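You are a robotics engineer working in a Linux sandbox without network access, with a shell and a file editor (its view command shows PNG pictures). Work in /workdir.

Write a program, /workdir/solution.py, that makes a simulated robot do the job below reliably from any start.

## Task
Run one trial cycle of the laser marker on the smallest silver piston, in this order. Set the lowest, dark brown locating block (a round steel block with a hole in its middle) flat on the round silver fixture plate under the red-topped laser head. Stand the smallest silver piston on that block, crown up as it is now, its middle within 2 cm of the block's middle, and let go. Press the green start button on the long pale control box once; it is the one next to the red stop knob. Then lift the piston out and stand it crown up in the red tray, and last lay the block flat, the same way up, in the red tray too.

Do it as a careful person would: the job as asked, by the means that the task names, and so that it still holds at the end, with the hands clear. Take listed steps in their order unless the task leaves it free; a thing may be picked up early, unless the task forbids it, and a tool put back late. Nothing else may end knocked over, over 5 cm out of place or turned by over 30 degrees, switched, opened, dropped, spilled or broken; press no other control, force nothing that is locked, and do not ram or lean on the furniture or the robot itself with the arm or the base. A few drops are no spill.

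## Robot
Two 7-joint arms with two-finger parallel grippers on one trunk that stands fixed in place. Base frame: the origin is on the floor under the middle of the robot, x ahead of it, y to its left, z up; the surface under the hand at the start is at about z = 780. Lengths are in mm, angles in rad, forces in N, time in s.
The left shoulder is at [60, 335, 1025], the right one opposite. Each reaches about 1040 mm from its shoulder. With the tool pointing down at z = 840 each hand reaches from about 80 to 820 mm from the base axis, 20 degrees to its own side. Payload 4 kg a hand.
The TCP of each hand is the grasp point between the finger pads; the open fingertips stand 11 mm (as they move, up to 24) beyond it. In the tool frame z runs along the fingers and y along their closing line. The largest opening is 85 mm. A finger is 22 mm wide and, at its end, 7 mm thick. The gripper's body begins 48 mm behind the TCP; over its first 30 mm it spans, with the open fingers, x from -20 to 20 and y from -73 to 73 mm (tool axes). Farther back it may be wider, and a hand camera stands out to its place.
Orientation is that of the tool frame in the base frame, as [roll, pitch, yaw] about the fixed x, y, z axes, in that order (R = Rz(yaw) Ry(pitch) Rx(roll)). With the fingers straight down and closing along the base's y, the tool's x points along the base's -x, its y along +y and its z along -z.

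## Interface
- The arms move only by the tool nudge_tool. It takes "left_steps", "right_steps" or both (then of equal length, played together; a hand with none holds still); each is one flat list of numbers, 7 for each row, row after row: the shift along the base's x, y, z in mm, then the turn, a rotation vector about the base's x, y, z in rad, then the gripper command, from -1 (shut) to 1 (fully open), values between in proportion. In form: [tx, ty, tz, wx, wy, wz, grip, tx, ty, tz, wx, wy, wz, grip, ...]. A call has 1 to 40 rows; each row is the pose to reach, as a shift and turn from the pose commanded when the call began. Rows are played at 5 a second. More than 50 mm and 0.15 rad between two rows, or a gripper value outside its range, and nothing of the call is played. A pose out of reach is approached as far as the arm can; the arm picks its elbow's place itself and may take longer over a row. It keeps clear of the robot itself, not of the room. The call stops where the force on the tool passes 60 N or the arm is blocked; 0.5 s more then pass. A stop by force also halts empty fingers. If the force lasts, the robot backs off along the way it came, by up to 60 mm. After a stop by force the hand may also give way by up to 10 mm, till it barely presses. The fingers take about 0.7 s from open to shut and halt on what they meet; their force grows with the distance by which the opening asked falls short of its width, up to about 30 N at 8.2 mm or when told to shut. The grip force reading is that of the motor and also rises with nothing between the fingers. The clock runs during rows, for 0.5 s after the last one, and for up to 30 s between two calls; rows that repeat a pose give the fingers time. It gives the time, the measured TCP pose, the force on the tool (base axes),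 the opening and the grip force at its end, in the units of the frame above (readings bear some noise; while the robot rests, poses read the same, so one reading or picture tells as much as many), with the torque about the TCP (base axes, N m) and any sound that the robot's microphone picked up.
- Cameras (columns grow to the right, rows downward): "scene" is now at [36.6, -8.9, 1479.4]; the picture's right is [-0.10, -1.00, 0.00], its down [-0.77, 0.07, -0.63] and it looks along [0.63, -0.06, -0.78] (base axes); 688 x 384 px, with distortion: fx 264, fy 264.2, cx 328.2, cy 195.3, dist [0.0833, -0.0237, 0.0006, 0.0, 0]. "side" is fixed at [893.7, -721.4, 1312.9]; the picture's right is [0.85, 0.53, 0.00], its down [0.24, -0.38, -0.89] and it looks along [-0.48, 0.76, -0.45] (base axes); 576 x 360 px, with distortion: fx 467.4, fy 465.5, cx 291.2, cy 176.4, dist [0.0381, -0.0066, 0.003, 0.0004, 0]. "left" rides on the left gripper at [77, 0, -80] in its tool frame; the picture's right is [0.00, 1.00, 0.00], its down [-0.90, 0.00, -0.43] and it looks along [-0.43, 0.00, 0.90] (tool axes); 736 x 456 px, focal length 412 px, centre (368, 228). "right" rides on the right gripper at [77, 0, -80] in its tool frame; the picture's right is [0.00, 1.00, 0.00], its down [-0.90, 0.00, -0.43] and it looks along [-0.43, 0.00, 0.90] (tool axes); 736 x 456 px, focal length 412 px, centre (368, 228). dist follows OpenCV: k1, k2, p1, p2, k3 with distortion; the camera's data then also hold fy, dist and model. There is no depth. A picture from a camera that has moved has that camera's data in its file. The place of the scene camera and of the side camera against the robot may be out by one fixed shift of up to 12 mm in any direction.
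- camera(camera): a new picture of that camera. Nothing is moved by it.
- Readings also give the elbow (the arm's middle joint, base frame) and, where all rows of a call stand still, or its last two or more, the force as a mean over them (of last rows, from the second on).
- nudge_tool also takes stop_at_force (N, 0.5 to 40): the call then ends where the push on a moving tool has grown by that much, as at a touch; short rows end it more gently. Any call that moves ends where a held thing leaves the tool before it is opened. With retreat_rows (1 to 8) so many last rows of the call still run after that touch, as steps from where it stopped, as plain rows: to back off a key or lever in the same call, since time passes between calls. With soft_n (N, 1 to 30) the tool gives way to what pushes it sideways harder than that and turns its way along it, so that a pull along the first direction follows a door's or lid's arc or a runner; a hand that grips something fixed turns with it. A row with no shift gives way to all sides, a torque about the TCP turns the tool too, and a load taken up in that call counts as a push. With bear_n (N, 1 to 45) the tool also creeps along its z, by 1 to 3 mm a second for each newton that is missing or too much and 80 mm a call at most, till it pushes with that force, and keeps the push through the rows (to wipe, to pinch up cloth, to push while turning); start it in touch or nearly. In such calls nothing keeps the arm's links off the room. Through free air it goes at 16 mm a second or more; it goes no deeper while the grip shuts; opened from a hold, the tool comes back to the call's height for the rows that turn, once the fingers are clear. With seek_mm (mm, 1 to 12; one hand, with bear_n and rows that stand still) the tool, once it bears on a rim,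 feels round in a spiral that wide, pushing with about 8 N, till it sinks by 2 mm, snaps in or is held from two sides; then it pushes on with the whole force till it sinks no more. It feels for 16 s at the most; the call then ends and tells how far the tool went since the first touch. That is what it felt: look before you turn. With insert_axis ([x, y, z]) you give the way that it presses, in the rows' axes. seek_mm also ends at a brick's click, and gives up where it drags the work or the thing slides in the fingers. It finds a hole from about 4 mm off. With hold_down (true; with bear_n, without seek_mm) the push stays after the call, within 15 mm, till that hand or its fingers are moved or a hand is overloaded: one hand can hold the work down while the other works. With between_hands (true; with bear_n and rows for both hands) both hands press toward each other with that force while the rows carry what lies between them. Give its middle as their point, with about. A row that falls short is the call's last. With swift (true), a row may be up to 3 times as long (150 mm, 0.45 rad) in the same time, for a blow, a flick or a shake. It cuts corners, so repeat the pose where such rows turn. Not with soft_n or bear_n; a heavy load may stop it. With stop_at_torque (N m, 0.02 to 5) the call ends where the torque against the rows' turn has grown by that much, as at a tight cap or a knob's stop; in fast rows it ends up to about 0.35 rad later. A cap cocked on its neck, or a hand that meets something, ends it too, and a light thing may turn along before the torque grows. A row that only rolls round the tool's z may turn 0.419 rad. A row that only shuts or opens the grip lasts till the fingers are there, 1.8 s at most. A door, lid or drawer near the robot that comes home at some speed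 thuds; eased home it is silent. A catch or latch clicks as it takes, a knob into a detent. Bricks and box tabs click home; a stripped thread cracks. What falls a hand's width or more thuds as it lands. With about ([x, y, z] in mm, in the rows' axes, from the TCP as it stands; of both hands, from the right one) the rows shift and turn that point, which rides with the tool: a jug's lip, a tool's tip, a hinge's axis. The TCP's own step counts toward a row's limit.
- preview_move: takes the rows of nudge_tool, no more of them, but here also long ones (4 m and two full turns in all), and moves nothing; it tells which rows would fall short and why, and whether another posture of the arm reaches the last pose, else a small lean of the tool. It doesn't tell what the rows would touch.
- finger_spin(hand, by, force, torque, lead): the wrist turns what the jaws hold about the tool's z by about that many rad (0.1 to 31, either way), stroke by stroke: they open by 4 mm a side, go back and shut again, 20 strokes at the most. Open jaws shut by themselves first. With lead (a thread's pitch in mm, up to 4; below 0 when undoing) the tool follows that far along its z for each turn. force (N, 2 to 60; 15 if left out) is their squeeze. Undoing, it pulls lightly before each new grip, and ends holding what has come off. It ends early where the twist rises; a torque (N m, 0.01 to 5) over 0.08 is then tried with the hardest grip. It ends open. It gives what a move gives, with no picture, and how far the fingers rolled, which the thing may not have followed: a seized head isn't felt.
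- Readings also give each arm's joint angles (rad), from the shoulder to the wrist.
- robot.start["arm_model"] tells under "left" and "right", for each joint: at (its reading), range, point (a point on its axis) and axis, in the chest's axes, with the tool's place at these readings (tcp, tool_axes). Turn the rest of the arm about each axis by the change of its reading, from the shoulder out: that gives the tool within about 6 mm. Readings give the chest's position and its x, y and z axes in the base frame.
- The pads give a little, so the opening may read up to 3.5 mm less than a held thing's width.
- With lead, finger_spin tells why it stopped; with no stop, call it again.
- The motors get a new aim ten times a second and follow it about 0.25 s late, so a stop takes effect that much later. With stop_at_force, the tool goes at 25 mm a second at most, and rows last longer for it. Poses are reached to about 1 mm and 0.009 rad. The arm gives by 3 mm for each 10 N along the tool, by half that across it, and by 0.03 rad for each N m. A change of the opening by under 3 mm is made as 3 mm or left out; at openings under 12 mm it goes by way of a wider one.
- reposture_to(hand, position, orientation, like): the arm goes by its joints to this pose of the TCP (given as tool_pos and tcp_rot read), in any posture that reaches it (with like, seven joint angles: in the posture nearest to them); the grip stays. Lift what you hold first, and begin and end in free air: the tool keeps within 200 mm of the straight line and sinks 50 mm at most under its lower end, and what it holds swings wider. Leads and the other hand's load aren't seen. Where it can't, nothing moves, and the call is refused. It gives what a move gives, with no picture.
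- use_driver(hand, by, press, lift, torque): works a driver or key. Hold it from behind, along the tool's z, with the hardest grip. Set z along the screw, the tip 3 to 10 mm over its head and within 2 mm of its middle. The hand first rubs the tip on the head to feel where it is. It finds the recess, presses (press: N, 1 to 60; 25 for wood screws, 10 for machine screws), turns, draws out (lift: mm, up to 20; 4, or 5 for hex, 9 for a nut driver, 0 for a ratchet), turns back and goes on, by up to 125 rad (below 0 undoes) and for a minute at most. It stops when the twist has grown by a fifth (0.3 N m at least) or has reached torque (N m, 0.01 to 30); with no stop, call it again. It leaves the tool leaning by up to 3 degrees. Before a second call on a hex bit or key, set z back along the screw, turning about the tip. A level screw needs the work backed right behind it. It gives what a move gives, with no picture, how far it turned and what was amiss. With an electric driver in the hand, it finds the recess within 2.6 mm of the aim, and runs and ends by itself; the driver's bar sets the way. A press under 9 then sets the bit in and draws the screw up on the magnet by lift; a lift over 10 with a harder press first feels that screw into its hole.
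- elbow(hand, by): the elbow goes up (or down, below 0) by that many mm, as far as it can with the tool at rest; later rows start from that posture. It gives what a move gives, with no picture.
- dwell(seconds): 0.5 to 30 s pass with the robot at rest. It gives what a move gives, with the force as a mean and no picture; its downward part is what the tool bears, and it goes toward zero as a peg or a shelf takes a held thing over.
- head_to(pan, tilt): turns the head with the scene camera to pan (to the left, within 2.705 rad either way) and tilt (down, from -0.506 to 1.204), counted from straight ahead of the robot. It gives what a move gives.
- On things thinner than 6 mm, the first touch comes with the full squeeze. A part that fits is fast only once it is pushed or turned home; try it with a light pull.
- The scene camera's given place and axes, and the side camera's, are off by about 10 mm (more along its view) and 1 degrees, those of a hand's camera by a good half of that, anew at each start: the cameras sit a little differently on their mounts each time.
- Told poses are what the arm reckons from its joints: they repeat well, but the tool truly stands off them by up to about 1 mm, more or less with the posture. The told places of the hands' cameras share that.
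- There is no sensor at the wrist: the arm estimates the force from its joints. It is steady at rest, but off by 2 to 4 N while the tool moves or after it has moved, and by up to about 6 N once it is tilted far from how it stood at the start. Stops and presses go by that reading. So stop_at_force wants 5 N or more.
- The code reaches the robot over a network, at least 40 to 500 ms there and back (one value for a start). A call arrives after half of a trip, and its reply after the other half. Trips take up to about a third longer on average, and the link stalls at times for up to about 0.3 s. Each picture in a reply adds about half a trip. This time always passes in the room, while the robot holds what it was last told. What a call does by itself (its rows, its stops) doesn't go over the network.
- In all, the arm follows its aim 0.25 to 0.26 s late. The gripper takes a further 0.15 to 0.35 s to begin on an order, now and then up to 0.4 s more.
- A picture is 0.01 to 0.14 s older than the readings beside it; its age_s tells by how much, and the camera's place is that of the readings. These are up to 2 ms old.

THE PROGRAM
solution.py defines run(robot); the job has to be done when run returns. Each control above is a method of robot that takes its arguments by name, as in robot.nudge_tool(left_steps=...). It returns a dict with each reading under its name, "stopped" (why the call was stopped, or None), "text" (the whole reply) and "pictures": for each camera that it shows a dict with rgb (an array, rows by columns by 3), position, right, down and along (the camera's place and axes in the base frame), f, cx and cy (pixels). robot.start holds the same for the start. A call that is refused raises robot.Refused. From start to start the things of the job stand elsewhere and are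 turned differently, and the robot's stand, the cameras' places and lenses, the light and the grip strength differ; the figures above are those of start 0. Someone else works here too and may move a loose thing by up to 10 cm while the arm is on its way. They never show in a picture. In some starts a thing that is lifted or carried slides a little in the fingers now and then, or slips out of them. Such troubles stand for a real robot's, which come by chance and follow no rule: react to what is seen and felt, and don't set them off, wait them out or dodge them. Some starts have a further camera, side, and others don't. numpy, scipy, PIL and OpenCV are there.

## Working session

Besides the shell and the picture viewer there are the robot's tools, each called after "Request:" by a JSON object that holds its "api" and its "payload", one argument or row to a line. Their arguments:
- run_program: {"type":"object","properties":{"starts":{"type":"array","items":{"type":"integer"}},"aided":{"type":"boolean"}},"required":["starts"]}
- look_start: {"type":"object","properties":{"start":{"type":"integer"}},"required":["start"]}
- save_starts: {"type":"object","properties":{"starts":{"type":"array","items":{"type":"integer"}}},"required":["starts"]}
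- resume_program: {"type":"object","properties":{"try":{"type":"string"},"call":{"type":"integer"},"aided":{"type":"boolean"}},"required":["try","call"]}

Start 0 reads:
t: 0.0
left_tool_pos: [423.5, 179.7, 1147.8]
left_tcp_rot: [-3.142, 0.0, 3.142]
left_wrist_force: [0.0, 0.0, 0.0]
left_torque: [0.0, 0.0, 0.0]
left_width: 85.3
left_gripper_force: 0.2
left_joint angles: [0.028, 0.222, -0.482, 1.306, 0.103, 1.637, 2.649]
left_elbow: [150.0, 333.9, 1436.0]
right_tool_pos: [412.2, -203.9, 1111.6]
right_tcp_rot: [3.141, 0.002, -3.142]
right_wrist_force: [0.0, 0.0, 0.0]
right_torque: [0.0, 0.0, 0.0]
right_width: 85.3
right_gripper_force: 0.1
right_joint angles: [-0.469, 0.29, -1.089, 1.468, 0.255, 1.538, 2.531]
right_elbow: [158.2, -390.0, 1430.1]
chest position: [0.0, 0.0, 1024.8]
chest axes: [[1.0, 0.0, 0.0], [0.0, 1.0, 0.0], [0.0, 0.0, 1.0]]
head pan, tilt: [-0.096, 0.892]
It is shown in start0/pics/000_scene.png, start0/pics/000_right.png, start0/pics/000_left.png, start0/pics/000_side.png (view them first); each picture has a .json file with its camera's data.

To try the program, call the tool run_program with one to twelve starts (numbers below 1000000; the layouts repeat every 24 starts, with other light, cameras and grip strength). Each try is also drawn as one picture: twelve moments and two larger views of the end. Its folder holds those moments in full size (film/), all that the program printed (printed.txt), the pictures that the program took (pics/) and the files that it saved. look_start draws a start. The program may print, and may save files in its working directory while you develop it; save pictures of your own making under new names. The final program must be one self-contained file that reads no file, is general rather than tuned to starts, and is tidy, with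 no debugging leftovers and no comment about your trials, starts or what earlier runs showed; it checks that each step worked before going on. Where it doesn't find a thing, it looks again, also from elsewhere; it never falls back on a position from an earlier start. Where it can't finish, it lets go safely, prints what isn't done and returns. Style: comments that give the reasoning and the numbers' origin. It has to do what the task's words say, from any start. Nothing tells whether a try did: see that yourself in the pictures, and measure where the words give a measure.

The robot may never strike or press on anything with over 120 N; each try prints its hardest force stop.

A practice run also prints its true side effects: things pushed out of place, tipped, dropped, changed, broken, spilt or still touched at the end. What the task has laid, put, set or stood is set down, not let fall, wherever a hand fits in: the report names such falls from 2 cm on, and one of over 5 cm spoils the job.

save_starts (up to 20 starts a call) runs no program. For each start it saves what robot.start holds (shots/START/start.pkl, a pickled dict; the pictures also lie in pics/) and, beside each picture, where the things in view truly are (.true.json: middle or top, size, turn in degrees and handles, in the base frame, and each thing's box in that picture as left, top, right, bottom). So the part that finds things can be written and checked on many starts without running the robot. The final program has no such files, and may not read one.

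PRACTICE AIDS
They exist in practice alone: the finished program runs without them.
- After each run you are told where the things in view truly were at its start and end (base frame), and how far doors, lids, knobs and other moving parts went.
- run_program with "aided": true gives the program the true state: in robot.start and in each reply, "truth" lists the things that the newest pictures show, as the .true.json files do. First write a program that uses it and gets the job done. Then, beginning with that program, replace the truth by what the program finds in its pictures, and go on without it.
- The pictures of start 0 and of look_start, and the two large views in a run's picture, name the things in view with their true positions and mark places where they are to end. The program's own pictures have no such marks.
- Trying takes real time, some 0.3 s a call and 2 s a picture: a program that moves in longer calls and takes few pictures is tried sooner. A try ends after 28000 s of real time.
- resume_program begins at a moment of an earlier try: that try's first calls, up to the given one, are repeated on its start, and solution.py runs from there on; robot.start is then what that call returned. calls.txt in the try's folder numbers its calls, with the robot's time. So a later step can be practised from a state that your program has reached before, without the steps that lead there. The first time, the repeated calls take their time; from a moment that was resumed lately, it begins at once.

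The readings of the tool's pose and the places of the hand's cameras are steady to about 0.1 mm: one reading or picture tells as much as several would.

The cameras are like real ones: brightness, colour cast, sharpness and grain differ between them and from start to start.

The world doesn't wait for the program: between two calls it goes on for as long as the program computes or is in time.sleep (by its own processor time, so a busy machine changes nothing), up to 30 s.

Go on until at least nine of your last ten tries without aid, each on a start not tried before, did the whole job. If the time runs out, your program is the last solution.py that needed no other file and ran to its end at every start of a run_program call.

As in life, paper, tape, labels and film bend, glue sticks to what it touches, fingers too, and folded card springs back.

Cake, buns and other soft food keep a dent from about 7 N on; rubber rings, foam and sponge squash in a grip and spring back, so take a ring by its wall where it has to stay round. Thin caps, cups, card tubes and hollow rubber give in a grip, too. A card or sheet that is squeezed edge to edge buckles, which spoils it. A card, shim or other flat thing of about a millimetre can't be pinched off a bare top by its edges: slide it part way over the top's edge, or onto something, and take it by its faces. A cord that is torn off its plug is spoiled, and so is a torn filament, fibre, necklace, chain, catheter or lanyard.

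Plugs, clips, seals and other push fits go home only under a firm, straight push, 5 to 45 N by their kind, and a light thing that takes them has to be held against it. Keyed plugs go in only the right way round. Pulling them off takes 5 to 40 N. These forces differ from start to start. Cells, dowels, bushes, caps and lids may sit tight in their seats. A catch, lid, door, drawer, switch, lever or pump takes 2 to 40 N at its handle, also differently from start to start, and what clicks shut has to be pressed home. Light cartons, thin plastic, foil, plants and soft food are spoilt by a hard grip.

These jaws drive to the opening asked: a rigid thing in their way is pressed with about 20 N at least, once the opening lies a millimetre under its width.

```bash
cd /workdir; ls -laR . | head -50; cat start0/pics/*.json; nproc; python3 -c "import cv2, scipy, numpy, sys; print(cv2.__version__, scipy.__version__, numpy.__version__, sys.version)"
```

```text
.:
total 16
drwxr-xr-x  4 agent agent 4096 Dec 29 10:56 .
drwxr-xr-x 22 root  root  4096 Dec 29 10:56 ..
drwxr-xr-x  2 agent agent 4096 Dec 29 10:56 pics
drwxr-xr-x  3 agent agent 4096 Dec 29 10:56 start0

./pics:
total 8
drwxr-xr-x 2 agent agent 4096 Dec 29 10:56 .
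drwxr-xr-x 4 agent agent 4096 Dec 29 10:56 ..

./start0:
total 12
drwxr-xr-x 3 agent agent 4096 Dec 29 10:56 .
drwxr-xr-x 4 agent agent 4096 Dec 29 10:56 ..
drwxr-xr-x 2 agent agent 4096 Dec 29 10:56 pics

./start0/pics:
total 1752
drwxr-xr-x 2 agent agent   4096 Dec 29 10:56 .
drwxr-xr-x 3 agent agent   4096 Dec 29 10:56 ..
-rw-r--r-- 1 agent agent    193 Jan  1  1970 000_left.json
-rw-r--r-- 1 agent agent 486849 Jan  1  1970 000_left.png
-rw-r--r-- 1 agent agent    196 Jan  1  1970 000_right.json
-rw-r--r-- 1 agent agent 542884 Jan  1  1970 000_right.png
-rw-r--r-- 1 agent agent    270 Jan  1  1970 000_scene.json
-rw-r--r-- 1 agent agent 412234 Jan  1  1970 000_scene.png
-rw-r--r-- 1 agent agent    271 Jan  1  1970 000_side.json
-rw-r--r-- 1 agent agent 323175 Jan  1  1970 000_side.png
{"position": [346.8, 179.1, 1229.4], "right": [0.0009, 1.0, -0.0013], "down": [0.9019, -0.0002, 0.432], "along": [0.432, -0.0016, -0.9019], "f": 412.5, "cx": 368.0, "cy": 228.0, "age_s": 0.109}{"position": [335.7, -204.7, 1191.3], "right": [0.0009, 1.0, -0.0002], "down": [0.9016, -0.0007, 0.4324], "along": [0.4324, -0.0005, -0.9016], "f": 412.5, "cx": 368.0, "cy": 228.0, "age_s": 0.128}{"position": [36.6, -8.9, 1479.4], "right": [-0.0957, -0.9954, 0.0], "down": [-0.7745, 0.0744, -0.6282], "along": [0.6253, -0.0601, -0.7781], "f": 264.0, "cx": 328.2, "cy": 195.3, "fy": 264.2, "dist": [0.0833, -0.0237, 0.0006, 0.0, 0], "model": "radial", "age_s": 0.117}{"position": [893.7, -721.4, 1312.9], "right": [0.8456, 0.5338, 0.0], "down": [0.2392, -0.3789, -0.894], "along": [-0.4772, 0.756, -0.4481], "f": 467.4, "cx": 291.2, "cy": 176.4, "fy": 465.5, "dist": [0.0381, -0.0066, 0.003, 0.0004, 0], "model": "radial", "age_s": 0.118}2
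4.12.0 1.16.1 2.3.5 3.13.15 (main, Aug  5 2026, 12:25:43) [GCC 15.3.0]
```

View /workdir/start0/pics/000_scene.png

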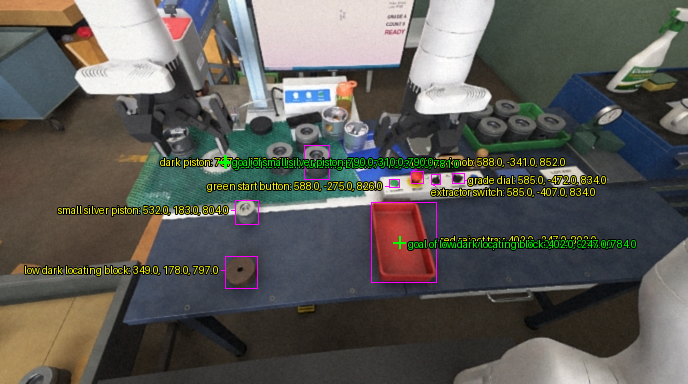

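View /workdir/start0/pics/000_right.png

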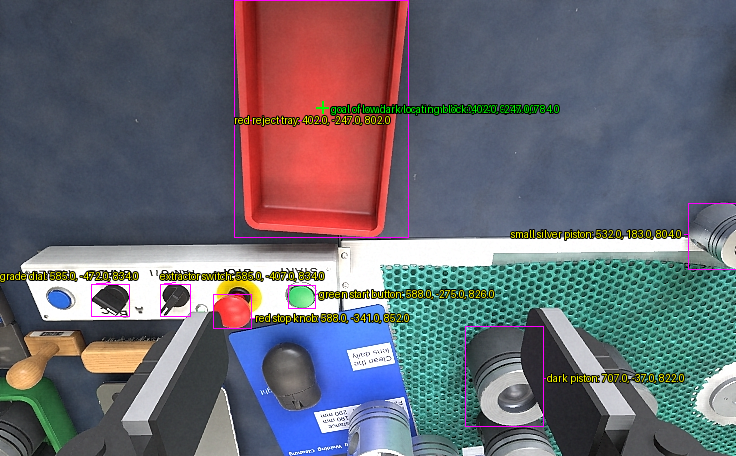

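View /workdir/start0/pics/000_left.png

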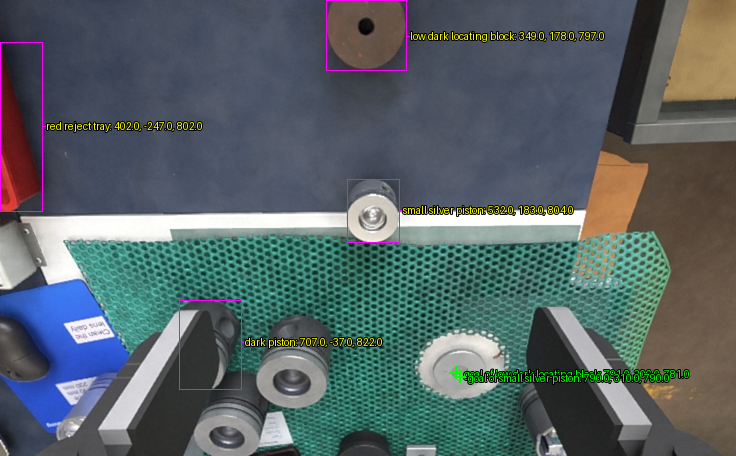

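View /workdir/start0/pics/000_side.png

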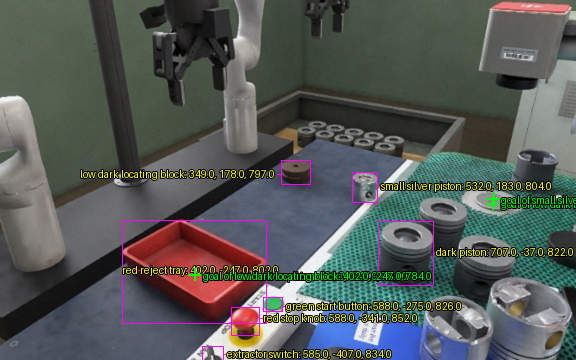

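Request:
{"api": "save_starts", "payload": {
  "starts": [0,1,2,3,4,5,6,7,8,9,10,11,12,13,14,15,16,17,18,19]
}}

```text
shots/0: start.pkl, pics/000_scene.true.json, pics/000_right.true.json, pics/000_left.true.json, pics/000_side.true.json
shots/1: start.pkl, pics/000_scene.true.json, pics/000_right.true.json, pics/000_left.true.json, pics/000_side.true.json
shots/2: start.pkl, pics/000_scene.true.json, pics/000_right.true.json, pics/000_left.true.json, pics/000_side.true.json
shots/3: start.pkl, pics/000_scene.true.json, pics/000_right.true.json, pics/000_left.true.json, pics/000_side.true.json
shots/4: start.pkl, pics/000_scene.true.json, pics/000_right.true.json, pics/000_left.true.json, pics/000_side.true.json
shots/5: start.pkl, pics/000_scene.true.json, pics/000_right.true.json, pics/000_left.true.json, pics/000_side.true.json
shots/6: start.pkl, pics/000_scene.true.json, pics/000_right.true.json, pics/000_left.true.json, pics/000_side.true.json
shots/7: start.pkl, pics/000_scene.true.json, pics/000_right.true.json, pics/000_left.true.json, pics/000_side.true.json
shots/8: start.pkl, pics/000_scene.true.json, pics/000_right.true.json, pics/000_left.true.json, pics/000_side.true.json
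shots/9: start.pkl, pics/000_scene.true.json, pics/000_right.true.json, pics/000_left.true.json, pics/000_side.true.json
shots/10: start.pkl, pics/000_scene.true.json, pics/000_right.true.json, pics/000_left.true.json, pics/000_side.true.json
shots/11: start.pkl, pics/000_scene.true.json, pics/000_right.true.json, pics/000_left.true.json, pics/000_side.true.json
shots/12: start.pkl, pics/000_scene.true.json, pics/000_right.true.json, pics/000_left.true.json, pics/000_side.true.json
shots/13: start.pkl, pics/000_scene.true.json, pics/000_right.true.json, pics/000_left.true.json, pics/000_side.true.json
shots/14: start.pkl, pics/000_scene.true.json, pics/000_right.true.json, pics/000_left.true.json, pics/000_side.true.json
shots/15: start.pkl, pics/000_scene.true.json, pics/000_right.true.json, pics/000_left.true.json, pics/000_side.true.json
shots/16: start.pkl, pics/000_scene.true.json, pics/000_right.true.json, pics/000_left.true.json, pics/000_side.true.json
shots/17: start.pkl, pics/000_scene.true.json, pics/000_right.true.json, pics/000_left.true.json, pics/000_side.true.json
shots/18: start.pkl, pics/000_scene.true.json, pics/000_right.true.json, pics/000_left.true.json, pics/000_side.true.json
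shots/19: start.pkl, pics/000_scene.true.json, pics/000_right.true.json, pics/000_left.true.json, pics/000_side.true.json
```

Request:
{"api": "save_starts", "payload": {
  "starts": [20,21,22,23]
}}

```text
shots/20: start.pkl, pics/000_scene.true.json, pics/000_right.true.json, pics/000_left.true.json, pics/000_side.true.json
shots/21: start.pkl, pics/000_scene.true.json, pics/000_right.true.json, pics/000_left.true.json, pics/000_side.true.json
shots/22: start.pkl, pics/000_scene.true.json, pics/000_right.true.json, pics/000_left.true.json, pics/000_side.true.json
shots/23: start.pkl, pics/000_scene.true.json, pics/000_right.true.json, pics/000_left.true.json, pics/000_side.true.json
```

```bash
cd /workdir; ls shots/0/pics; for c in scene left right side; do echo $c; cat shots/0/pics/000_$c.true.json; echo; done; python3 -c "
import pickle, numpy as np
s=pickle.load(open('shots/0/start.pkl','rb'))
for k,v in s.items():
    if k=='pictures':
        for c,p in v.items(): print(c,{a:(b if a!='rgb' else b.shape) for a,b in p.items()})
    else: print(k, repr(v))
"
```

```text
000_left.json
000_left.png
000_left.true.json
000_right.json
000_right.png
000_right.true.json
000_scene.json
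000_scene.png
000_scene.true.json
000_side.json
000_side.png
000_side.true.json
scene
{"time_s": 0.0, "things": [{"name": "low dark locating block", "centre": [349.0, 178.0, 797.0], "size": [72.0, 72.0, 34.0], "yaw": 35.0, "tilt": 0, "foot_top_z": [780.0, 814.0], "box": [225, 256, 257, 288]}, {"name": "marking fixture", "top": [791.0, 306.0, 781.0], "size": [92.0, 92.0], "yaw": -90.0}, {"name": "small silver piston", "centre": [532.0, 183.0, 804.0], "size": [56.0, 56.0, 48.0], "yaw": -132.0, "tilt": 0, "foot_top_z": [780.0, 828.0], "box": [235, 200, 258, 224]}, {"name": "green start button", "centre": [588.0, -275.0, 826.0], "handles": [[588.0, -275.0, 830.0]], "moves": "slides", "axis": [0.0, 0.0, -1.0], "now": -0.0, "shut_open": [0.0, 2.0], "box": [389, 179, 399, 187]}, {"name": "reject tray", "top": [402.0, -247.0, 784.0], "size": [212.0, 122.0], "yaw": 175.0}, {"name": "red reject tray", "centre": [402.0, -247.0, 802.0], "size": [220.0, 130.0, 45.0], "yaw": 175.0, "tilt": 0, "foot_top_z": [780.0, 825.0], "box": [371, 202, 436, 282]}, {"name": "red stop knob", "centre": [588.0, -341.0, 852.0], "handles": [[588.0, -341.0, 855.0]], "moves": "slides", "axis": [0.0, 0.0, -1.0], "now": 0.0, "shut_open": [0.0, 7.0], "box": [411, 171, 423, 183]}, {"name": "extractor switch", "centre": [585.0, -407.0, 834.0], "handles": [[585.0, -407.0, 840.0]], "moves": "turns", "axis": [0.0, 0.0, -1.0], "pivot": [585.0, -407.0, 826.0], "now": 40.0, "shut_open": [-40.0, 40.0], "box": [431, 174, 440, 184]}, {"name": "grade dial", "centre": [585.0, -472.0, 834.0], "handles": [[585.0, -472.0, 840.0]], "moves": "turns", "axis": [0.0, 0.0, -1.0], "pivot": [585.0, -472.0, 826.0], "now": -45.0, "shut_open": [-45.0, 45.0], "box": [452, 173, 464, 183]}, {"name": "dark piston", "centre": [707.0, -37.0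, 822.0], "size": [86.0, 86.0, 76.0], "yaw": 28.0, "tilt": 0, "foot_top_z": [784.0, 860.0], "box": [304, 145, 329, 179]}]}
left
{"time_s": 0.0, "things": [{"name": "low dark locating block", "centre": [349.0, 178.0, 797.0], "size": [72.0, 72.0, 34.0], "yaw": 35.0, "tilt": 0, "foot_top_z": [780.0, 814.0], "box": [326, 0, 406, 70]}, {"name": "marking fixture", "top": [791.0, 306.0, 781.0], "size": [92.0, 92.0], "yaw": -90.0}, {"name": "small silver piston", "centre": [532.0, 183.0, 804.0], "size": [56.0, 56.0, 48.0], "yaw": -132.0, "tilt": 0, "foot_top_z": [780.0, 828.0], "box": [347, 179, 399, 242]}, {"name": "green start button", "centre": [588.0, -275.0, 826.0], "handles": [[588.0, -275.0, 830.0]], "moves": "slides", "axis": [0.0, 0.0, -1.0], "now": -0.0, "shut_open": [0.0, 2.0]}, {"name": "reject tray", "top": [402.0, -247.0, 784.0], "size": [212.0, 122.0], "yaw": 175.0}, {"name": "red reject tray", "centre": [402.0, -247.0, 802.0], "size": [220.0, 130.0, 45.0], "yaw": 175.0, "tilt": 0, "foot_top_z": [780.0, 825.0], "box": [0, 42, 42, 211]}, {"name": "red stop knob", "centre": [588.0, -341.0, 852.0], "handles": [[588.0, -341.0, 855.0]], "moves": "slides", "axis": [0.0, 0.0, -1.0], "now": 0.0, "shut_open": [0.0, 7.0]}, {"name": "extractor switch", "centre": [585.0, -407.0, 834.0], "handles": [[585.0, -407.0, 840.0]], "moves": "turns", "axis": [0.0, 0.0, -1.0], "pivot": [585.0, -407.0, 826.0], "now": 40.0, "shut_open": [-40.0, 40.0]}, {"name": "grade dial", "centre": [585.0, -472.0, 834.0], "handles": [[585.0, -472.0, 840.0]], "moves": "turns", "axis": [0.0, 0.0, -1.0], "pivot": [585.0, -472.0, 826.0], "now": -45.0, "shut_open": [-45.0, 45.0]}, {"name": "dark piston", "centre": [707.0, -37.0, 822.0], "size": [86.0, 86.0, 76.0], "yaw": 28.0, "tilt": 0, "foot_top_z": [784.0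, 860.0], "box": [179, 300, 241, 389]}]}
right
{"time_s": 0.0, "things": [{"name": "low dark locating block", "centre": [349.0, 178.0, 797.0], "size": [72.0, 72.0, 34.0], "yaw": 35.0, "tilt": 0, "foot_top_z": [780.0, 814.0]}, {"name": "marking fixture", "top": [791.0, 306.0, 781.0], "size": [92.0, 92.0], "yaw": -90.0}, {"name": "small silver piston", "centre": [532.0, 183.0, 804.0], "size": [56.0, 56.0, 48.0], "yaw": -132.0, "tilt": 0, "foot_top_z": [780.0, 828.0], "box": [688, 203, 736, 269]}, {"name": "green start button", "centre": [588.0, -275.0, 826.0], "handles": [[588.0, -275.0, 830.0]], "moves": "slides", "axis": [0.0, 0.0, -1.0], "now": -0.0, "shut_open": [0.0, 2.0], "box": [288, 285, 315, 308]}, {"name": "reject tray", "top": [402.0, -247.0, 784.0], "size": [212.0, 122.0], "yaw": 175.0}, {"name": "red reject tray", "centre": [402.0, -247.0, 802.0], "size": [220.0, 130.0, 45.0], "yaw": 175.0, "tilt": 0, "foot_top_z": [780.0, 825.0], "box": [234, 0, 408, 237]}, {"name": "red stop knob", "centre": [588.0, -341.0, 852.0], "handles": [[588.0, -341.0, 855.0]], "moves": "slides", "axis": [0.0, 0.0, -1.0], "now": 0.0, "shut_open": [0.0, 7.0], "box": [213, 294, 251, 328]}, {"name": "extractor switch", "centre": [585.0, -407.0, 834.0], "handles": [[585.0, -407.0, 840.0]], "moves": "turns", "axis": [0.0, 0.0, -1.0], "pivot": [585.0, -407.0, 826.0], "now": 40.0, "shut_open": [-40.0, 40.0], "box": [160, 284, 190, 316]}, {"name": "grade dial", "centre": [585.0, -472.0, 834.0], "handles": [[585.0, -472.0, 840.0]], "moves": "turns", "axis": [0.0, 0.0, -1.0], "pivot": [585.0, -472.0, 826.0], "now": -45.0, "shut_open": [-45.0, 45.0], "box": [91, 284, 129, 316]}, {"name": "dark piston", "centre": [707.0, -37.0, 822.0], "size": [86.0, 86.0, 76.0], "yaw": 28.0, "tilt": 0, "foot_top_z":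 [784.0, 860.0], "box": [465, 326, 543, 426]}]}
side
{"time_s": 0.0, "things": [{"name": "low dark locating block", "centre": [349.0, 178.0, 797.0], "size": [72.0, 72.0, 34.0], "yaw": 35.0, "tilt": 0, "foot_top_z": [780.0, 814.0], "box": [281, 160, 310, 184]}, {"name": "marking fixture", "top": [791.0, 306.0, 781.0], "size": [92.0, 92.0], "yaw": -90.0}, {"name": "small silver piston", "centre": [532.0, 183.0, 804.0], "size": [56.0, 56.0, 48.0], "yaw": -132.0, "tilt": 0, "foot_top_z": [780.0, 828.0], "box": [352, 172, 377, 202]}, {"name": "green start button", "centre": [588.0, -275.0, 826.0], "handles": [[588.0, -275.0, 830.0]], "moves": "slides", "axis": [0.0, 0.0, -1.0], "now": -0.0, "shut_open": [0.0, 2.0], "box": [263, 297, 282, 311]}, {"name": "reject tray", "top": [402.0, -247.0, 784.0], "size": [212.0, 122.0], "yaw": 175.0}, {"name": "red reject tray", "centre": [402.0, -247.0, 802.0], "size": [220.0, 130.0, 45.0], "yaw": 175.0, "tilt": 0, "foot_top_z": [780.0, 825.0], "box": [122, 220, 266, 323]}, {"name": "red stop knob", "centre": [588.0, -341.0, 852.0], "handles": [[588.0, -341.0, 855.0]], "moves": "slides", "axis": [0.0, 0.0, -1.0], "now": 0.0, "shut_open": [0.0, 7.0], "box": [231, 307, 259, 335]}, {"name": "extractor switch", "centre": [585.0, -407.0, 834.0], "handles": [[585.0, -407.0, 840.0]], "moves": "turns", "axis": [0.0, 0.0, -1.0], "pivot": [585.0, -407.0, 826.0], "now": 40.0, "shut_open": [-40.0, 40.0], "box": [202, 346, 223, 363]}, {"name": "grade dial", "centre": [585.0, -472.0, 834.0], "handles": [[585.0, -472.0, 840.0]], "moves": "turns", "axis": [0.0, 0.0, -1.0], "pivot": [585.0, -472.0, 826.0], "now": -45.0, "shut_open": [-45.0, 45.0]}, {"name": "dark piston", "centre": [707.0, -37.0, 822.0], "size": [86.0, 86.0, 76.0], "yaw": 28.0, "tilt": 0,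 "foot_top_z": [784.0, 860.0], "box": [378, 221, 433, 285]}]}
stopped None
text 't: 0.0\nleft_tool_pos: [423.5, 179.7, 1147.8]\nleft_tcp_rot: [-3.142, 0.0, 3.142]\nleft_wrist_force: [0.0, 0.0, 0.0]\nleft_torque: [0.0, 0.0, 0.0]\nleft_width: 85.3\nleft_gripper_force: 0.2\nleft_joint angles: [0.028, 0.222, -0.482, 1.306, 0.103, 1.637, 2.649]\nleft_elbow: [150.0, 333.9, 1436.0]\nright_tool_pos: [412.2, -203.9, 1111.6]\nright_tcp_rot: [3.141, 0.002, -3.142]\nright_wrist_force: [0.0, 0.0, 0.0]\nright_torque: [0.0, 0.0, 0.0]\nright_width: 85.3\nright_gripper_force: 0.1\nright_joint angles: [-0.469, 0.29, -1.089, 1.468, 0.255, 1.538, 2.531]\nright_elbow: [158.2, -390.0, 1430.1]\nchest position: [0.0, 0.0, 1024.8]\nchest axes: [[1.0, 0.0, 0.0], [0.0, 1.0, 0.0], [0.0, 0.0, 1.0]]\nhead pan, tilt: [-0.096, 0.892]'
t 0.0
left_tool_pos [423.5, 179.7, 1147.8]
left_tcp_rot [-3.142, 0.0, 3.142]
left_wrist_force [0.0, 0.0, 0.0]
left_torque [0.0, 0.0, 0.0]
left_width 85.3
left_gripper_force 0.2
left_joint angles [0.028, 0.222, -0.482, 1.306, 0.103, 1.637, 2.649]
left_elbow [150.0, 333.9, 1436.0]
right_tool_pos [412.2, -203.9, 1111.6]
right_tcp_rot [3.141, 0.002, -3.142]
right_wrist_force [0.0, 0.0, 0.0]
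right_torque [0.0, 0.0, 0.0]
right_width 85.3
right_gripper_force 0.1
right_joint angles [-0.469, 0.29, -1.089, 1.468, 0.255, 1.538, 2.531]
right_elbow [158.2, -390.0, 1430.1]
chest position [0.0, 0.0, 1024.8]
chest axes [[1.0, 0.0, 0.0], [0.0, 1.0, 0.0], [0.0, 0.0, 1.0]]
head pan, tilt [-0.096, 0.892]
scene {'position': array([  36.6,   -8.9, 1479.4]), 'right': array([-0.0957, -0.9954,  0.    ]), 'down': array([-0.7745,  0.0744, -0.6282]), 'along': array([ 0.6253, -0.0601, -0.7781]), 'f': 264.0, 'cx': 328.2, 'cy': 195.3, 'fy': 264.2, 'dist': array([ 0.0833, -0.0237,  0.0006,  0.    ,  0.    ]), 'model': 'radial', 'age_s': 0.117, 'rgb': (384, 688, 3)}
right {'position': array([ 335.7, -204.7, 1191.3]), 'right': array([ 9.e-04,  1.e+00, -2.e-04]), 'down': array([ 9.016e-01, -7.000e-04,  4.324e-01]), 'along': array([ 4.324e-01, -5.000e-04, -9.016e-01]), 'f': 412.5, 'cx': 368.0, 'cy': 228.0, 'age_s': 0.128, 'rgb': (456, 736, 3)}
left {'position': array([ 346.8,  179.1, 1229.4]), 'right': array([ 9.0e-04,  1.0e+00, -1.3e-03]), 'down': array([ 9.019e-01, -2.000e-04,  4.320e-01]), 'along': array([ 0.432 , -0.0016, -0.9019]), 'f': 412.5, 'cx': 368.0, 'cy': 228.0, 'age_s': 0.109, 'rgb': (456, 736, 3)}
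side {'position': array([ 893.7, -721.4, 1312.9]), 'right': array([0.8456, 0.5338, 0.    ]), 'down': array([ 0.2392, -0.3789, -0.894 ]), 'along': array([-0.4772,  0.756 , -0.4481]), 'f': 467.4, 'cx': 291.2, 'cy': 176.4, 'fy': 465.5, 'dist': array([ 0.0381, -0.0066,  0.003 ,  0.0004,  0.    ]), 'model': 'radial', 'age_s': 0.118, 'rgb': (360, 576, 3)}
arm_model {'left': {'at': [0.0274, 0.22218, -0.48154, 1.30603, 0.10263, 1.63712, 2.65011], 'range': [[-3.05433, 3.05433], [-2.19911, 2.19911], [-3.05433, 3.05433], [0.03491, 2.53073], [-3.05433, 3.05433], [-2.04204, 2.04204], [-3.05433, 3.05433]], 'point': [[60.0, 330.0, -128.4], [60.1, 335.4, 0.0], [106.7, 340.5, 205.2], [150.0, 333.6, 411.1], [330.3, 229.9, 425.6], [423.4, 179.8, 432.7], [423.4, 179.6, 265.2]], 'axis': [[0.0, 0.0, -1.0], [0.0274, 0.9996, 0.0], [0.2203, -0.006, 0.9754], [0.4758, 0.8736, -0.1021], [0.8795, -0.4712, 0.0667], [0.4722, 0.8815, 0.0002], [0.0005, -0.0001, -1.0]], 'slides': [False, False, False, False, False, False, False], 'tcp': [423.4, 179.6, 123.2], 'tool_axes': [[-1.0, 0.0003, -0.0005], [0.0003, 1.0, -0.0001], [0.0005, -0.0001, -1.0]]}, 'right': {'at': [-0.46914, 0.28903, -1.08891, 1.46747, 0.25534, 1.53694, 2.53073], 'range': [[-3.05433, 3.05433], [-2.19911, 2.19911], [-3.05433, 3.05433], [0.03491, 2.53073], [-3.05433, 3.05433], [-2.04204, 2.04204], [-3.05433, 3.05433]], 'point': [[60.0, -330.0, -128.4], [57.6, -334.8, 0.0], [108.2, -367.6, 201.7], [158.2, -389.6, 404.9], [325.3, -265.1, 399.8], [412.0, -204.2, 396.3], [412.1, -204.0, 228.9]], 'axis': [[0.0, 0.0, 1.0], [0.4522, 0.8919, 0.0], [-0.2542, 0.1289, -0.9585], [-0.5481, 0.7974, 0.2526], [-0.8189, -0.5731, 0.0325], [-0.5734, 0.8193, 0.0001], [-0.001, -0.0008, 1.0]], 'slides': [False, False, False, False, False, False, False], 'tcp': [412.2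, -203.8, 86.8], 'tool_axes': [[-1.0, 0.0003, -0.001], [0.0003, 1.0, 0.0008], [0.001, 0.0008, -1.0]]}}
```

```bash
cd /workdir; cat > tab.py <<'E'
import pickle, json, glob, sys, os
import numpy as np
ids=sorted(int(os.path.basename(d)) for d in glob.glob('shots/*'))
for i in ids:
    s=pickle.load(open(f'shots/{i}/start.pkl','rb'))
    T={}
    for f in glob.glob(f'shots/{i}/pics/*.true.json'):
        for t in json.load(open(f))['things']: T[t['name']]=t
    def p(n):
        t=T.get(n)
        if not t: return None
        return [int(x) for x in t.get('centre',t.get('top'))]+([int(t['yaw'])] if 'yaw' in t else [])
    print(i,list(s['pictures']),'L',s['left_tool_pos'],'R',s['right_tool_pos'],s['head pan, tilt'])
    print('   blk',p('low dark locating block'),T['low dark locating block']['size'],'pis',p('small silver piston'),T['small silver piston']['size'],'fix',p('marking fixture'),'btn',p('green start button'),'stop',p('red stop knob'),'tray',p('red reject tray'),T['red reject tray']['size'],'dark',p('dark piston'), [n for n in T if n not in ('low dark locating block','small silver piston','marking fixture','green start button','red stop knob','red reject tray','dark piston','reject tray','extractor switch','grade dial')])
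E
python3 tab.py
python3 - <<'E'
import cv2, numpy as np
for cam,n,cols in (('scene',12,3),):
  for k in range(2):
    ims=[cv2.imread(f'/workdir/shots/{i}/pics/000_{cam}.png') for i in range(k*12,k*12+12)]
    ims=[cv2.resize(i,(688,384)) for i in ims]
    cv2.imwrite(f'/workdir/pics/m_{cam}{k}.png',np.vstack([np.hstack(ims[r*3:r*3+3]) for r in range(4)]))
E
```

```text
0 ['scene', 'right', 'left', 'side'] L [423.5, 179.7, 1147.8] R [412.2, -203.9, 1111.6] [-0.096, 0.892]
   blk [349, 178, 797, 35] [72.0, 72.0, 34.0] pis [532, 183, 804, -132] [56.0, 56.0, 48.0] fix [791, 306, 781, -90] btn [588, -275, 826] stop [588, -341, 852] tray [402, -247, 802, 175] [220.0, 130.0, 45.0] dark [707, -37, 822, 28] []
1 ['scene', 'right', 'left', 'side'] L [383.5, 254.4, 1121.6] R [373.1, -50.4, 1180.3] [0.302, 1.108]
   blk [259, 177, 797, 59] [72.0, 72.0, 34.0] pis [481, 447, 804, 48] [56.0, 56.0, 48.0] fix [741, 356, 781, -90] btn [538, -225, 826] stop [538, -291, 852] tray [276, -103, 802, 99] [220.0, 130.0, 45.0] dark [684, 134, 822, -75] []
2 ['scene', 'right', 'left', 'side'] L [423.0, 179.6, 1155.7] R [431.1, -157.7, 1133.1] [0.18, 1.066]
   blk [264, 204, 797, -31] [72.0, 72.0, 34.0] pis [466, 77, 804, -76] [56.0, 56.0, 48.0] fix [741, 306, 781, -90] btn [538, -275, 826] stop [538, -341, 852] tray [320, -163, 802, -125] [220.0, 130.0, 45.0] dark [684, 84, 822, -75] ['computer mouse']
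3 ['scene', 'right', 'left', 'side'] L [434.4, 152.7, 1110.7] R [407.1, -213.3, 1088.8] [0.079, 1.093]
   blk [300, 151, 797, -31] [72.0, 72.0, 34.0] pis [418, 146, 804, -37] [56.0, 56.0, 48.0] fix [741, 256, 781, -90] btn [538, -325, 826] stop [538, -391, 852] tray [387, -233, 802, 146] [220.0, 130.0, 45.0] dark [684, 34, 822, -75] ['computer mouse']
4 ['scene', 'right', 'left', 'side'] L [342.6, 155.2, 1187.7] R [429.2, -164.8, 1152.0] [-0.328, 0.998]
   blk [492, 221, 797, 167] [72.0, 72.0, 34.0] pis [299, 203, 804, -54] [56.0, 56.0, 48.0] fix [741, 306, 781, -90] btn [538, -275, 826] stop [538, -341, 852] tray [403, -221, 802, -141] [220.0, 130.0, 45.0] dark [657, -37, 822, 28] []
5 ['scene', 'right', 'left', 'side'] L [405.3, 217.2, 1117.2] R [426.3, -171.8, 1115.4] [-0.012, 1.007]
   blk [467, 229, 797, -75] [72.0, 72.0, 34.0] pis [267, 114, 804, -102] [56.0, 56.0, 48.0] fix [741, 256, 781, -90] btn [538, -325, 826] stop [538, -391, 852] tray [327, -63, 802, 120] [220.0, 130.0, 45.0] dark [684, 34, 822, -75] ['computer mouse']
6 ['scene', 'right', 'left', 'side'] L [436.0, 145.8, 1093.6] R [414.9, -198.2, 1161.8] [-0.469, 1.115]
   blk [483, -167, 797, 95] [72.0, 72.0, 34.0] pis [361, 140, 804, 143] [56.0, 56.0, 48.0] fix [741, 256, 781, -90] btn [538, -325, 826] stop [538, -391, 852] tray [363, -407, 802, -113] [220.0, 130.0, 45.0] dark [657, -87, 822, 28] []
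7 ['scene', 'right', 'left', 'side'] L [428.9, 167.2, 1136.8] R [419.6, -189.1, 1136.7] [-0.237, 0.895]
   blk [424, -8, 797, -179] [72.0, 72.0, 34.0] pis [484, 153, 804, -139] [56.0, 56.0, 48.0] fix [741, 306, 781, -90] btn [538, -275, 826] stop [538, -341, 852] tray [286, -144, 802, -90] [220.0, 130.0, 45.0] dark [657, -37, 822, 28] ['computer mouse']
8 ['scene', 'right', 'left', 'side'] L [424.2, 176.0, 1107.7] R [426.1, -172.5, 1084.3] [0.079, 1.037]
   blk [491, 33, 797, -27] [72.0, 72.0, 34.0] pis [455, 316, 804, -63] [56.0, 56.0, 48.0] fix [791, 256, 781, -90] btn [588, -325, 826] stop [588, -391, 852] tray [435, -185, 802, 149] [220.0, 130.0, 45.0] dark [734, 34, 822, -75] []
9 ['scene', 'right', 'left', 'side'] L [398.7, 229.1, 1114.0] R [419.4, -186.5, 1085.0] [0.079, 1.093]
   blk [264, 61, 797, -159] [72.0, 72.0, 34.0] pis [266, 230, 804, 157] [56.0, 56.0, 48.0] fix [741, 306, 781, -90] btn [538, -275, 826] stop [538, -341, 852] tray [388, -144, 802, 163] [220.0, 130.0, 45.0] dark [684, 84, 822, -75] ['computer mouse', 'blue mouse mat', 'blue reset button']
10 ['scene', 'right', 'left', 'side'] L [376.0, 264.8, 1161.9] R [453.9, -75.1, 1125.4] [0.41, 0.979]
   blk [463, 228, 797, -27] [72.0, 72.0, 34.0] pis [312, 363, 804, 93] [56.0, 56.0, 48.0] fix [741, 356, 781, -90] btn [538, -225, 826] stop [538, -291, 852] tray [399, -61, 802, -107] [220.0, 130.0, 45.0] dark [684, 134, 822, -75] ['computer mouse']
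11 ['scene', 'right', 'left', 'side'] L [441.8, 127.4, 1104.9] R [430.4, -161.9, 1136.8] [-0.183, 0.923]
   blk [258, 169, 797, -7] [72.0, 72.0, 34.0] pis [370, 51, 804, 56] [56.0, 56.0, 48.0] fix [741, 306, 781, -90] btn [538, -275, 826] stop [538, -341, 852] tray [325, -208, 802, -53] [220.0, 130.0, 45.0] dark [657, -37, 822, 28] ['computer mouse']
12 ['scene', 'right', 'left', 'side'] L [416.1, 195.3, 1147.0] R [442.5, -125.0, 1137.9] [-0.035, 0.977]
   blk [457, 279, 797, 167] [72.0, 72.0, 34.0] pis [535, 400, 804, -36] [56.0, 56.0, 48.0] fix [791, 356, 781, -90] btn [588, -225, 826] stop [588, -291, 852] tray [390, -187, 802, 132] [220.0, 130.0, 45.0] dark [707, 13, 822, 28] []
13 ['scene', 'right', 'left', 'side'] L [427.3, 169.3, 1088.6] R [353.6, -128.4, 1154.0] [-0.339, 1.031]
   blk [524, 220, 797, -54] [72.0, 72.0, 34.0] pis [316, 143, 804, 147] [56.0, 56.0, 48.0] fix [791, 306, 781, -90] btn [588, -275, 826] stop [588, -341, 852] tray [367, -230, 802, -57] [220.0, 130.0, 45.0] dark [707, -37, 822, 28] []
14 ['scene', 'right', 'left', 'side'] L [365.3, 89.3, 1139.3] R [391.4, -241.9, 1186.5] [-0.061, 0.995]
   blk [489, -89, 797, -155] [72.0, 72.0, 34.0] pis [281, 164, 804, -128] [56.0, 56.0, 48.0] fix [741, 306, 781, -90] btn [538, -275, 826] stop [538, -341, 852] tray [313, -302, 802, 145] [220.0, 130.0, 45.0] dark [684, 84, 822, -75] []
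15 ['scene', 'right', 'left', 'side'] L [441.8, 125.9, 1096.4] R [414.8, -198.0, 1115.0] [0.138, 1.051]
   blk [482, -70, 797, -149] [72.0, 72.0, 34.0] pis [392, 287, 804, 82] [56.0, 56.0, 48.0] fix [741, 256, 781, -90] btn [538, -325, 826] stop [538, -391, 852] tray [396, -255, 802, 42] [220.0, 130.0, 45.0] dark [657, -87, 822, 28] ['computer mouse']
16 ['scene', 'right', 'left', 'side'] L [432.2, 157.3, 1108.8] R [356.8, -118.7, 1162.1] [-0.11, 1.101]
   blk [382, 92, 797, 24] [72.0, 72.0, 34.0] pis [467, 328, 804, 129] [56.0, 56.0, 48.0] fix [741, 256, 781, -90] btn [538, -325, 826] stop None tray [272, -182, 802, 90] [220.0, 130.0, 45.0] dark [657, -87, 822, 28] []
17 ['scene', 'right', 'left', 'side'] L [345.6, 148.2, 1169.7] R [349.8, -138.7, 1169.1] [-0.288, 1.063]
   blk [486, 239, 797, -125] [72.0, 72.0, 34.0] pis [333, 161, 804, 50] [56.0, 56.0, 48.0] fix [741, 256, 781, -90] btn [538, -325, 826] stop [538, -391, 852] tray [310, -87, 802, 25] [220.0, 130.0, 45.0] dark None []
18 ['scene', 'right', 'left', 'side'] L [403.7, 220.2, 1112.3] R [441.1, -131.5, 1094.4] [0.058, 0.953]
   blk [339, 329, 797, 126] [72.0, 72.0, 34.0] pis [290, 165, 804, -149] [56.0, 56.0, 48.0] fix [741, 356, 781, -90] btn [538, -225, 826] stop [538, -291, 852] tray [326, -195, 802, 50] [220.0, 130.0, 45.0] dark [684, 134, 822, -75] ['computer mouse', 'blue mouse mat', 'silver piston']
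19 ['scene', 'right', 'left', 'side'] L [347.9, 143.1, 1162.1] R [425.5, -174.8, 1086.8] [-0.047, 1.056]
   blk [288, 159, 797, 136] [72.0, 72.0, 34.0] pis [474, 279, 804, 99] [56.0, 56.0, 48.0] fix [741, 306, 781, -90] btn [538, -275, 826] stop [538, -341, 852] tray [293, -111, 802, -75] [220.0, 130.0, 45.0] dark [684, 84, 822, -75] ['computer mouse', 'blue mouse mat']
20 ['scene', 'right', 'left', 'side'] L [414.6, 200.0, 1152.0] R [452.1, -83.0, 1100.2] [0.112, 0.944]
   blk [434, 172, 797, -36] [72.0, 72.0, 34.0] pis [324, 211, 804, 150] [56.0, 56.0, 48.0] fix [741, 356, 781, -90] btn [538, -225, 826] stop [538, -291, 852] tray [296, -120, 802, 83] [220.0, 130.0, 45.0] dark [781, 40, 822, 10] ['computer mouse', 'blue mouse mat', 'silver piston']
21 ['scene', 'right', 'left', 'side'] L [408.8, 209.6, 1167.5] R [354.0, -126.5, 1175.4] [0.243, 1.133]
   blk [272, 340, 797, -38] [72.0, 72.0, 34.0] pis [285, 173, 804, 180] [56.0, 56.0, 48.0] fix [741, 356, 781, -90] btn [538, -225, 826] stop [538, -291, 852] tray [296, -213, 802, 70] [220.0, 130.0, 45.0] dark [684, 134, 822, -75] []
22 ['scene', 'right', 'left', 'side'] L [437.6, 140.7, 1120.8] R [416.6, -194.4, 1160.3] [-0.312, 1.068]
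   blk [430, 247, 797, -85] [72.0, 72.0, 34.0] pis [239, 154, 804, -12] [56.0, 56.0, 48.0] fix [741, 256, 781, -90] btn [538, -325, 826] stop [538, -391, 852] tray [305, -164, 802, 26] [220.0, 130.0, 45.0] dark [657, -87, 822, 28] []
23 ['scene', 'right', 'left', 'side'] L [403.1, 220.5, 1137.5] R [453.1, -80.5, 1122.0] [0.049, 1.025]
   blk [268, 293, 797, 71] [72.0, 72.0, 34.0] pis [494, 250, 804, -146] [56.0, 56.0, 48.0] fix [741, 306, 781, -90] btn [538, -275, 826] stop [538, -341, 852] tray [330, -81, 802, 119] [220.0, 130.0, 45.0] dark [781, -10, 822, 10] []
```

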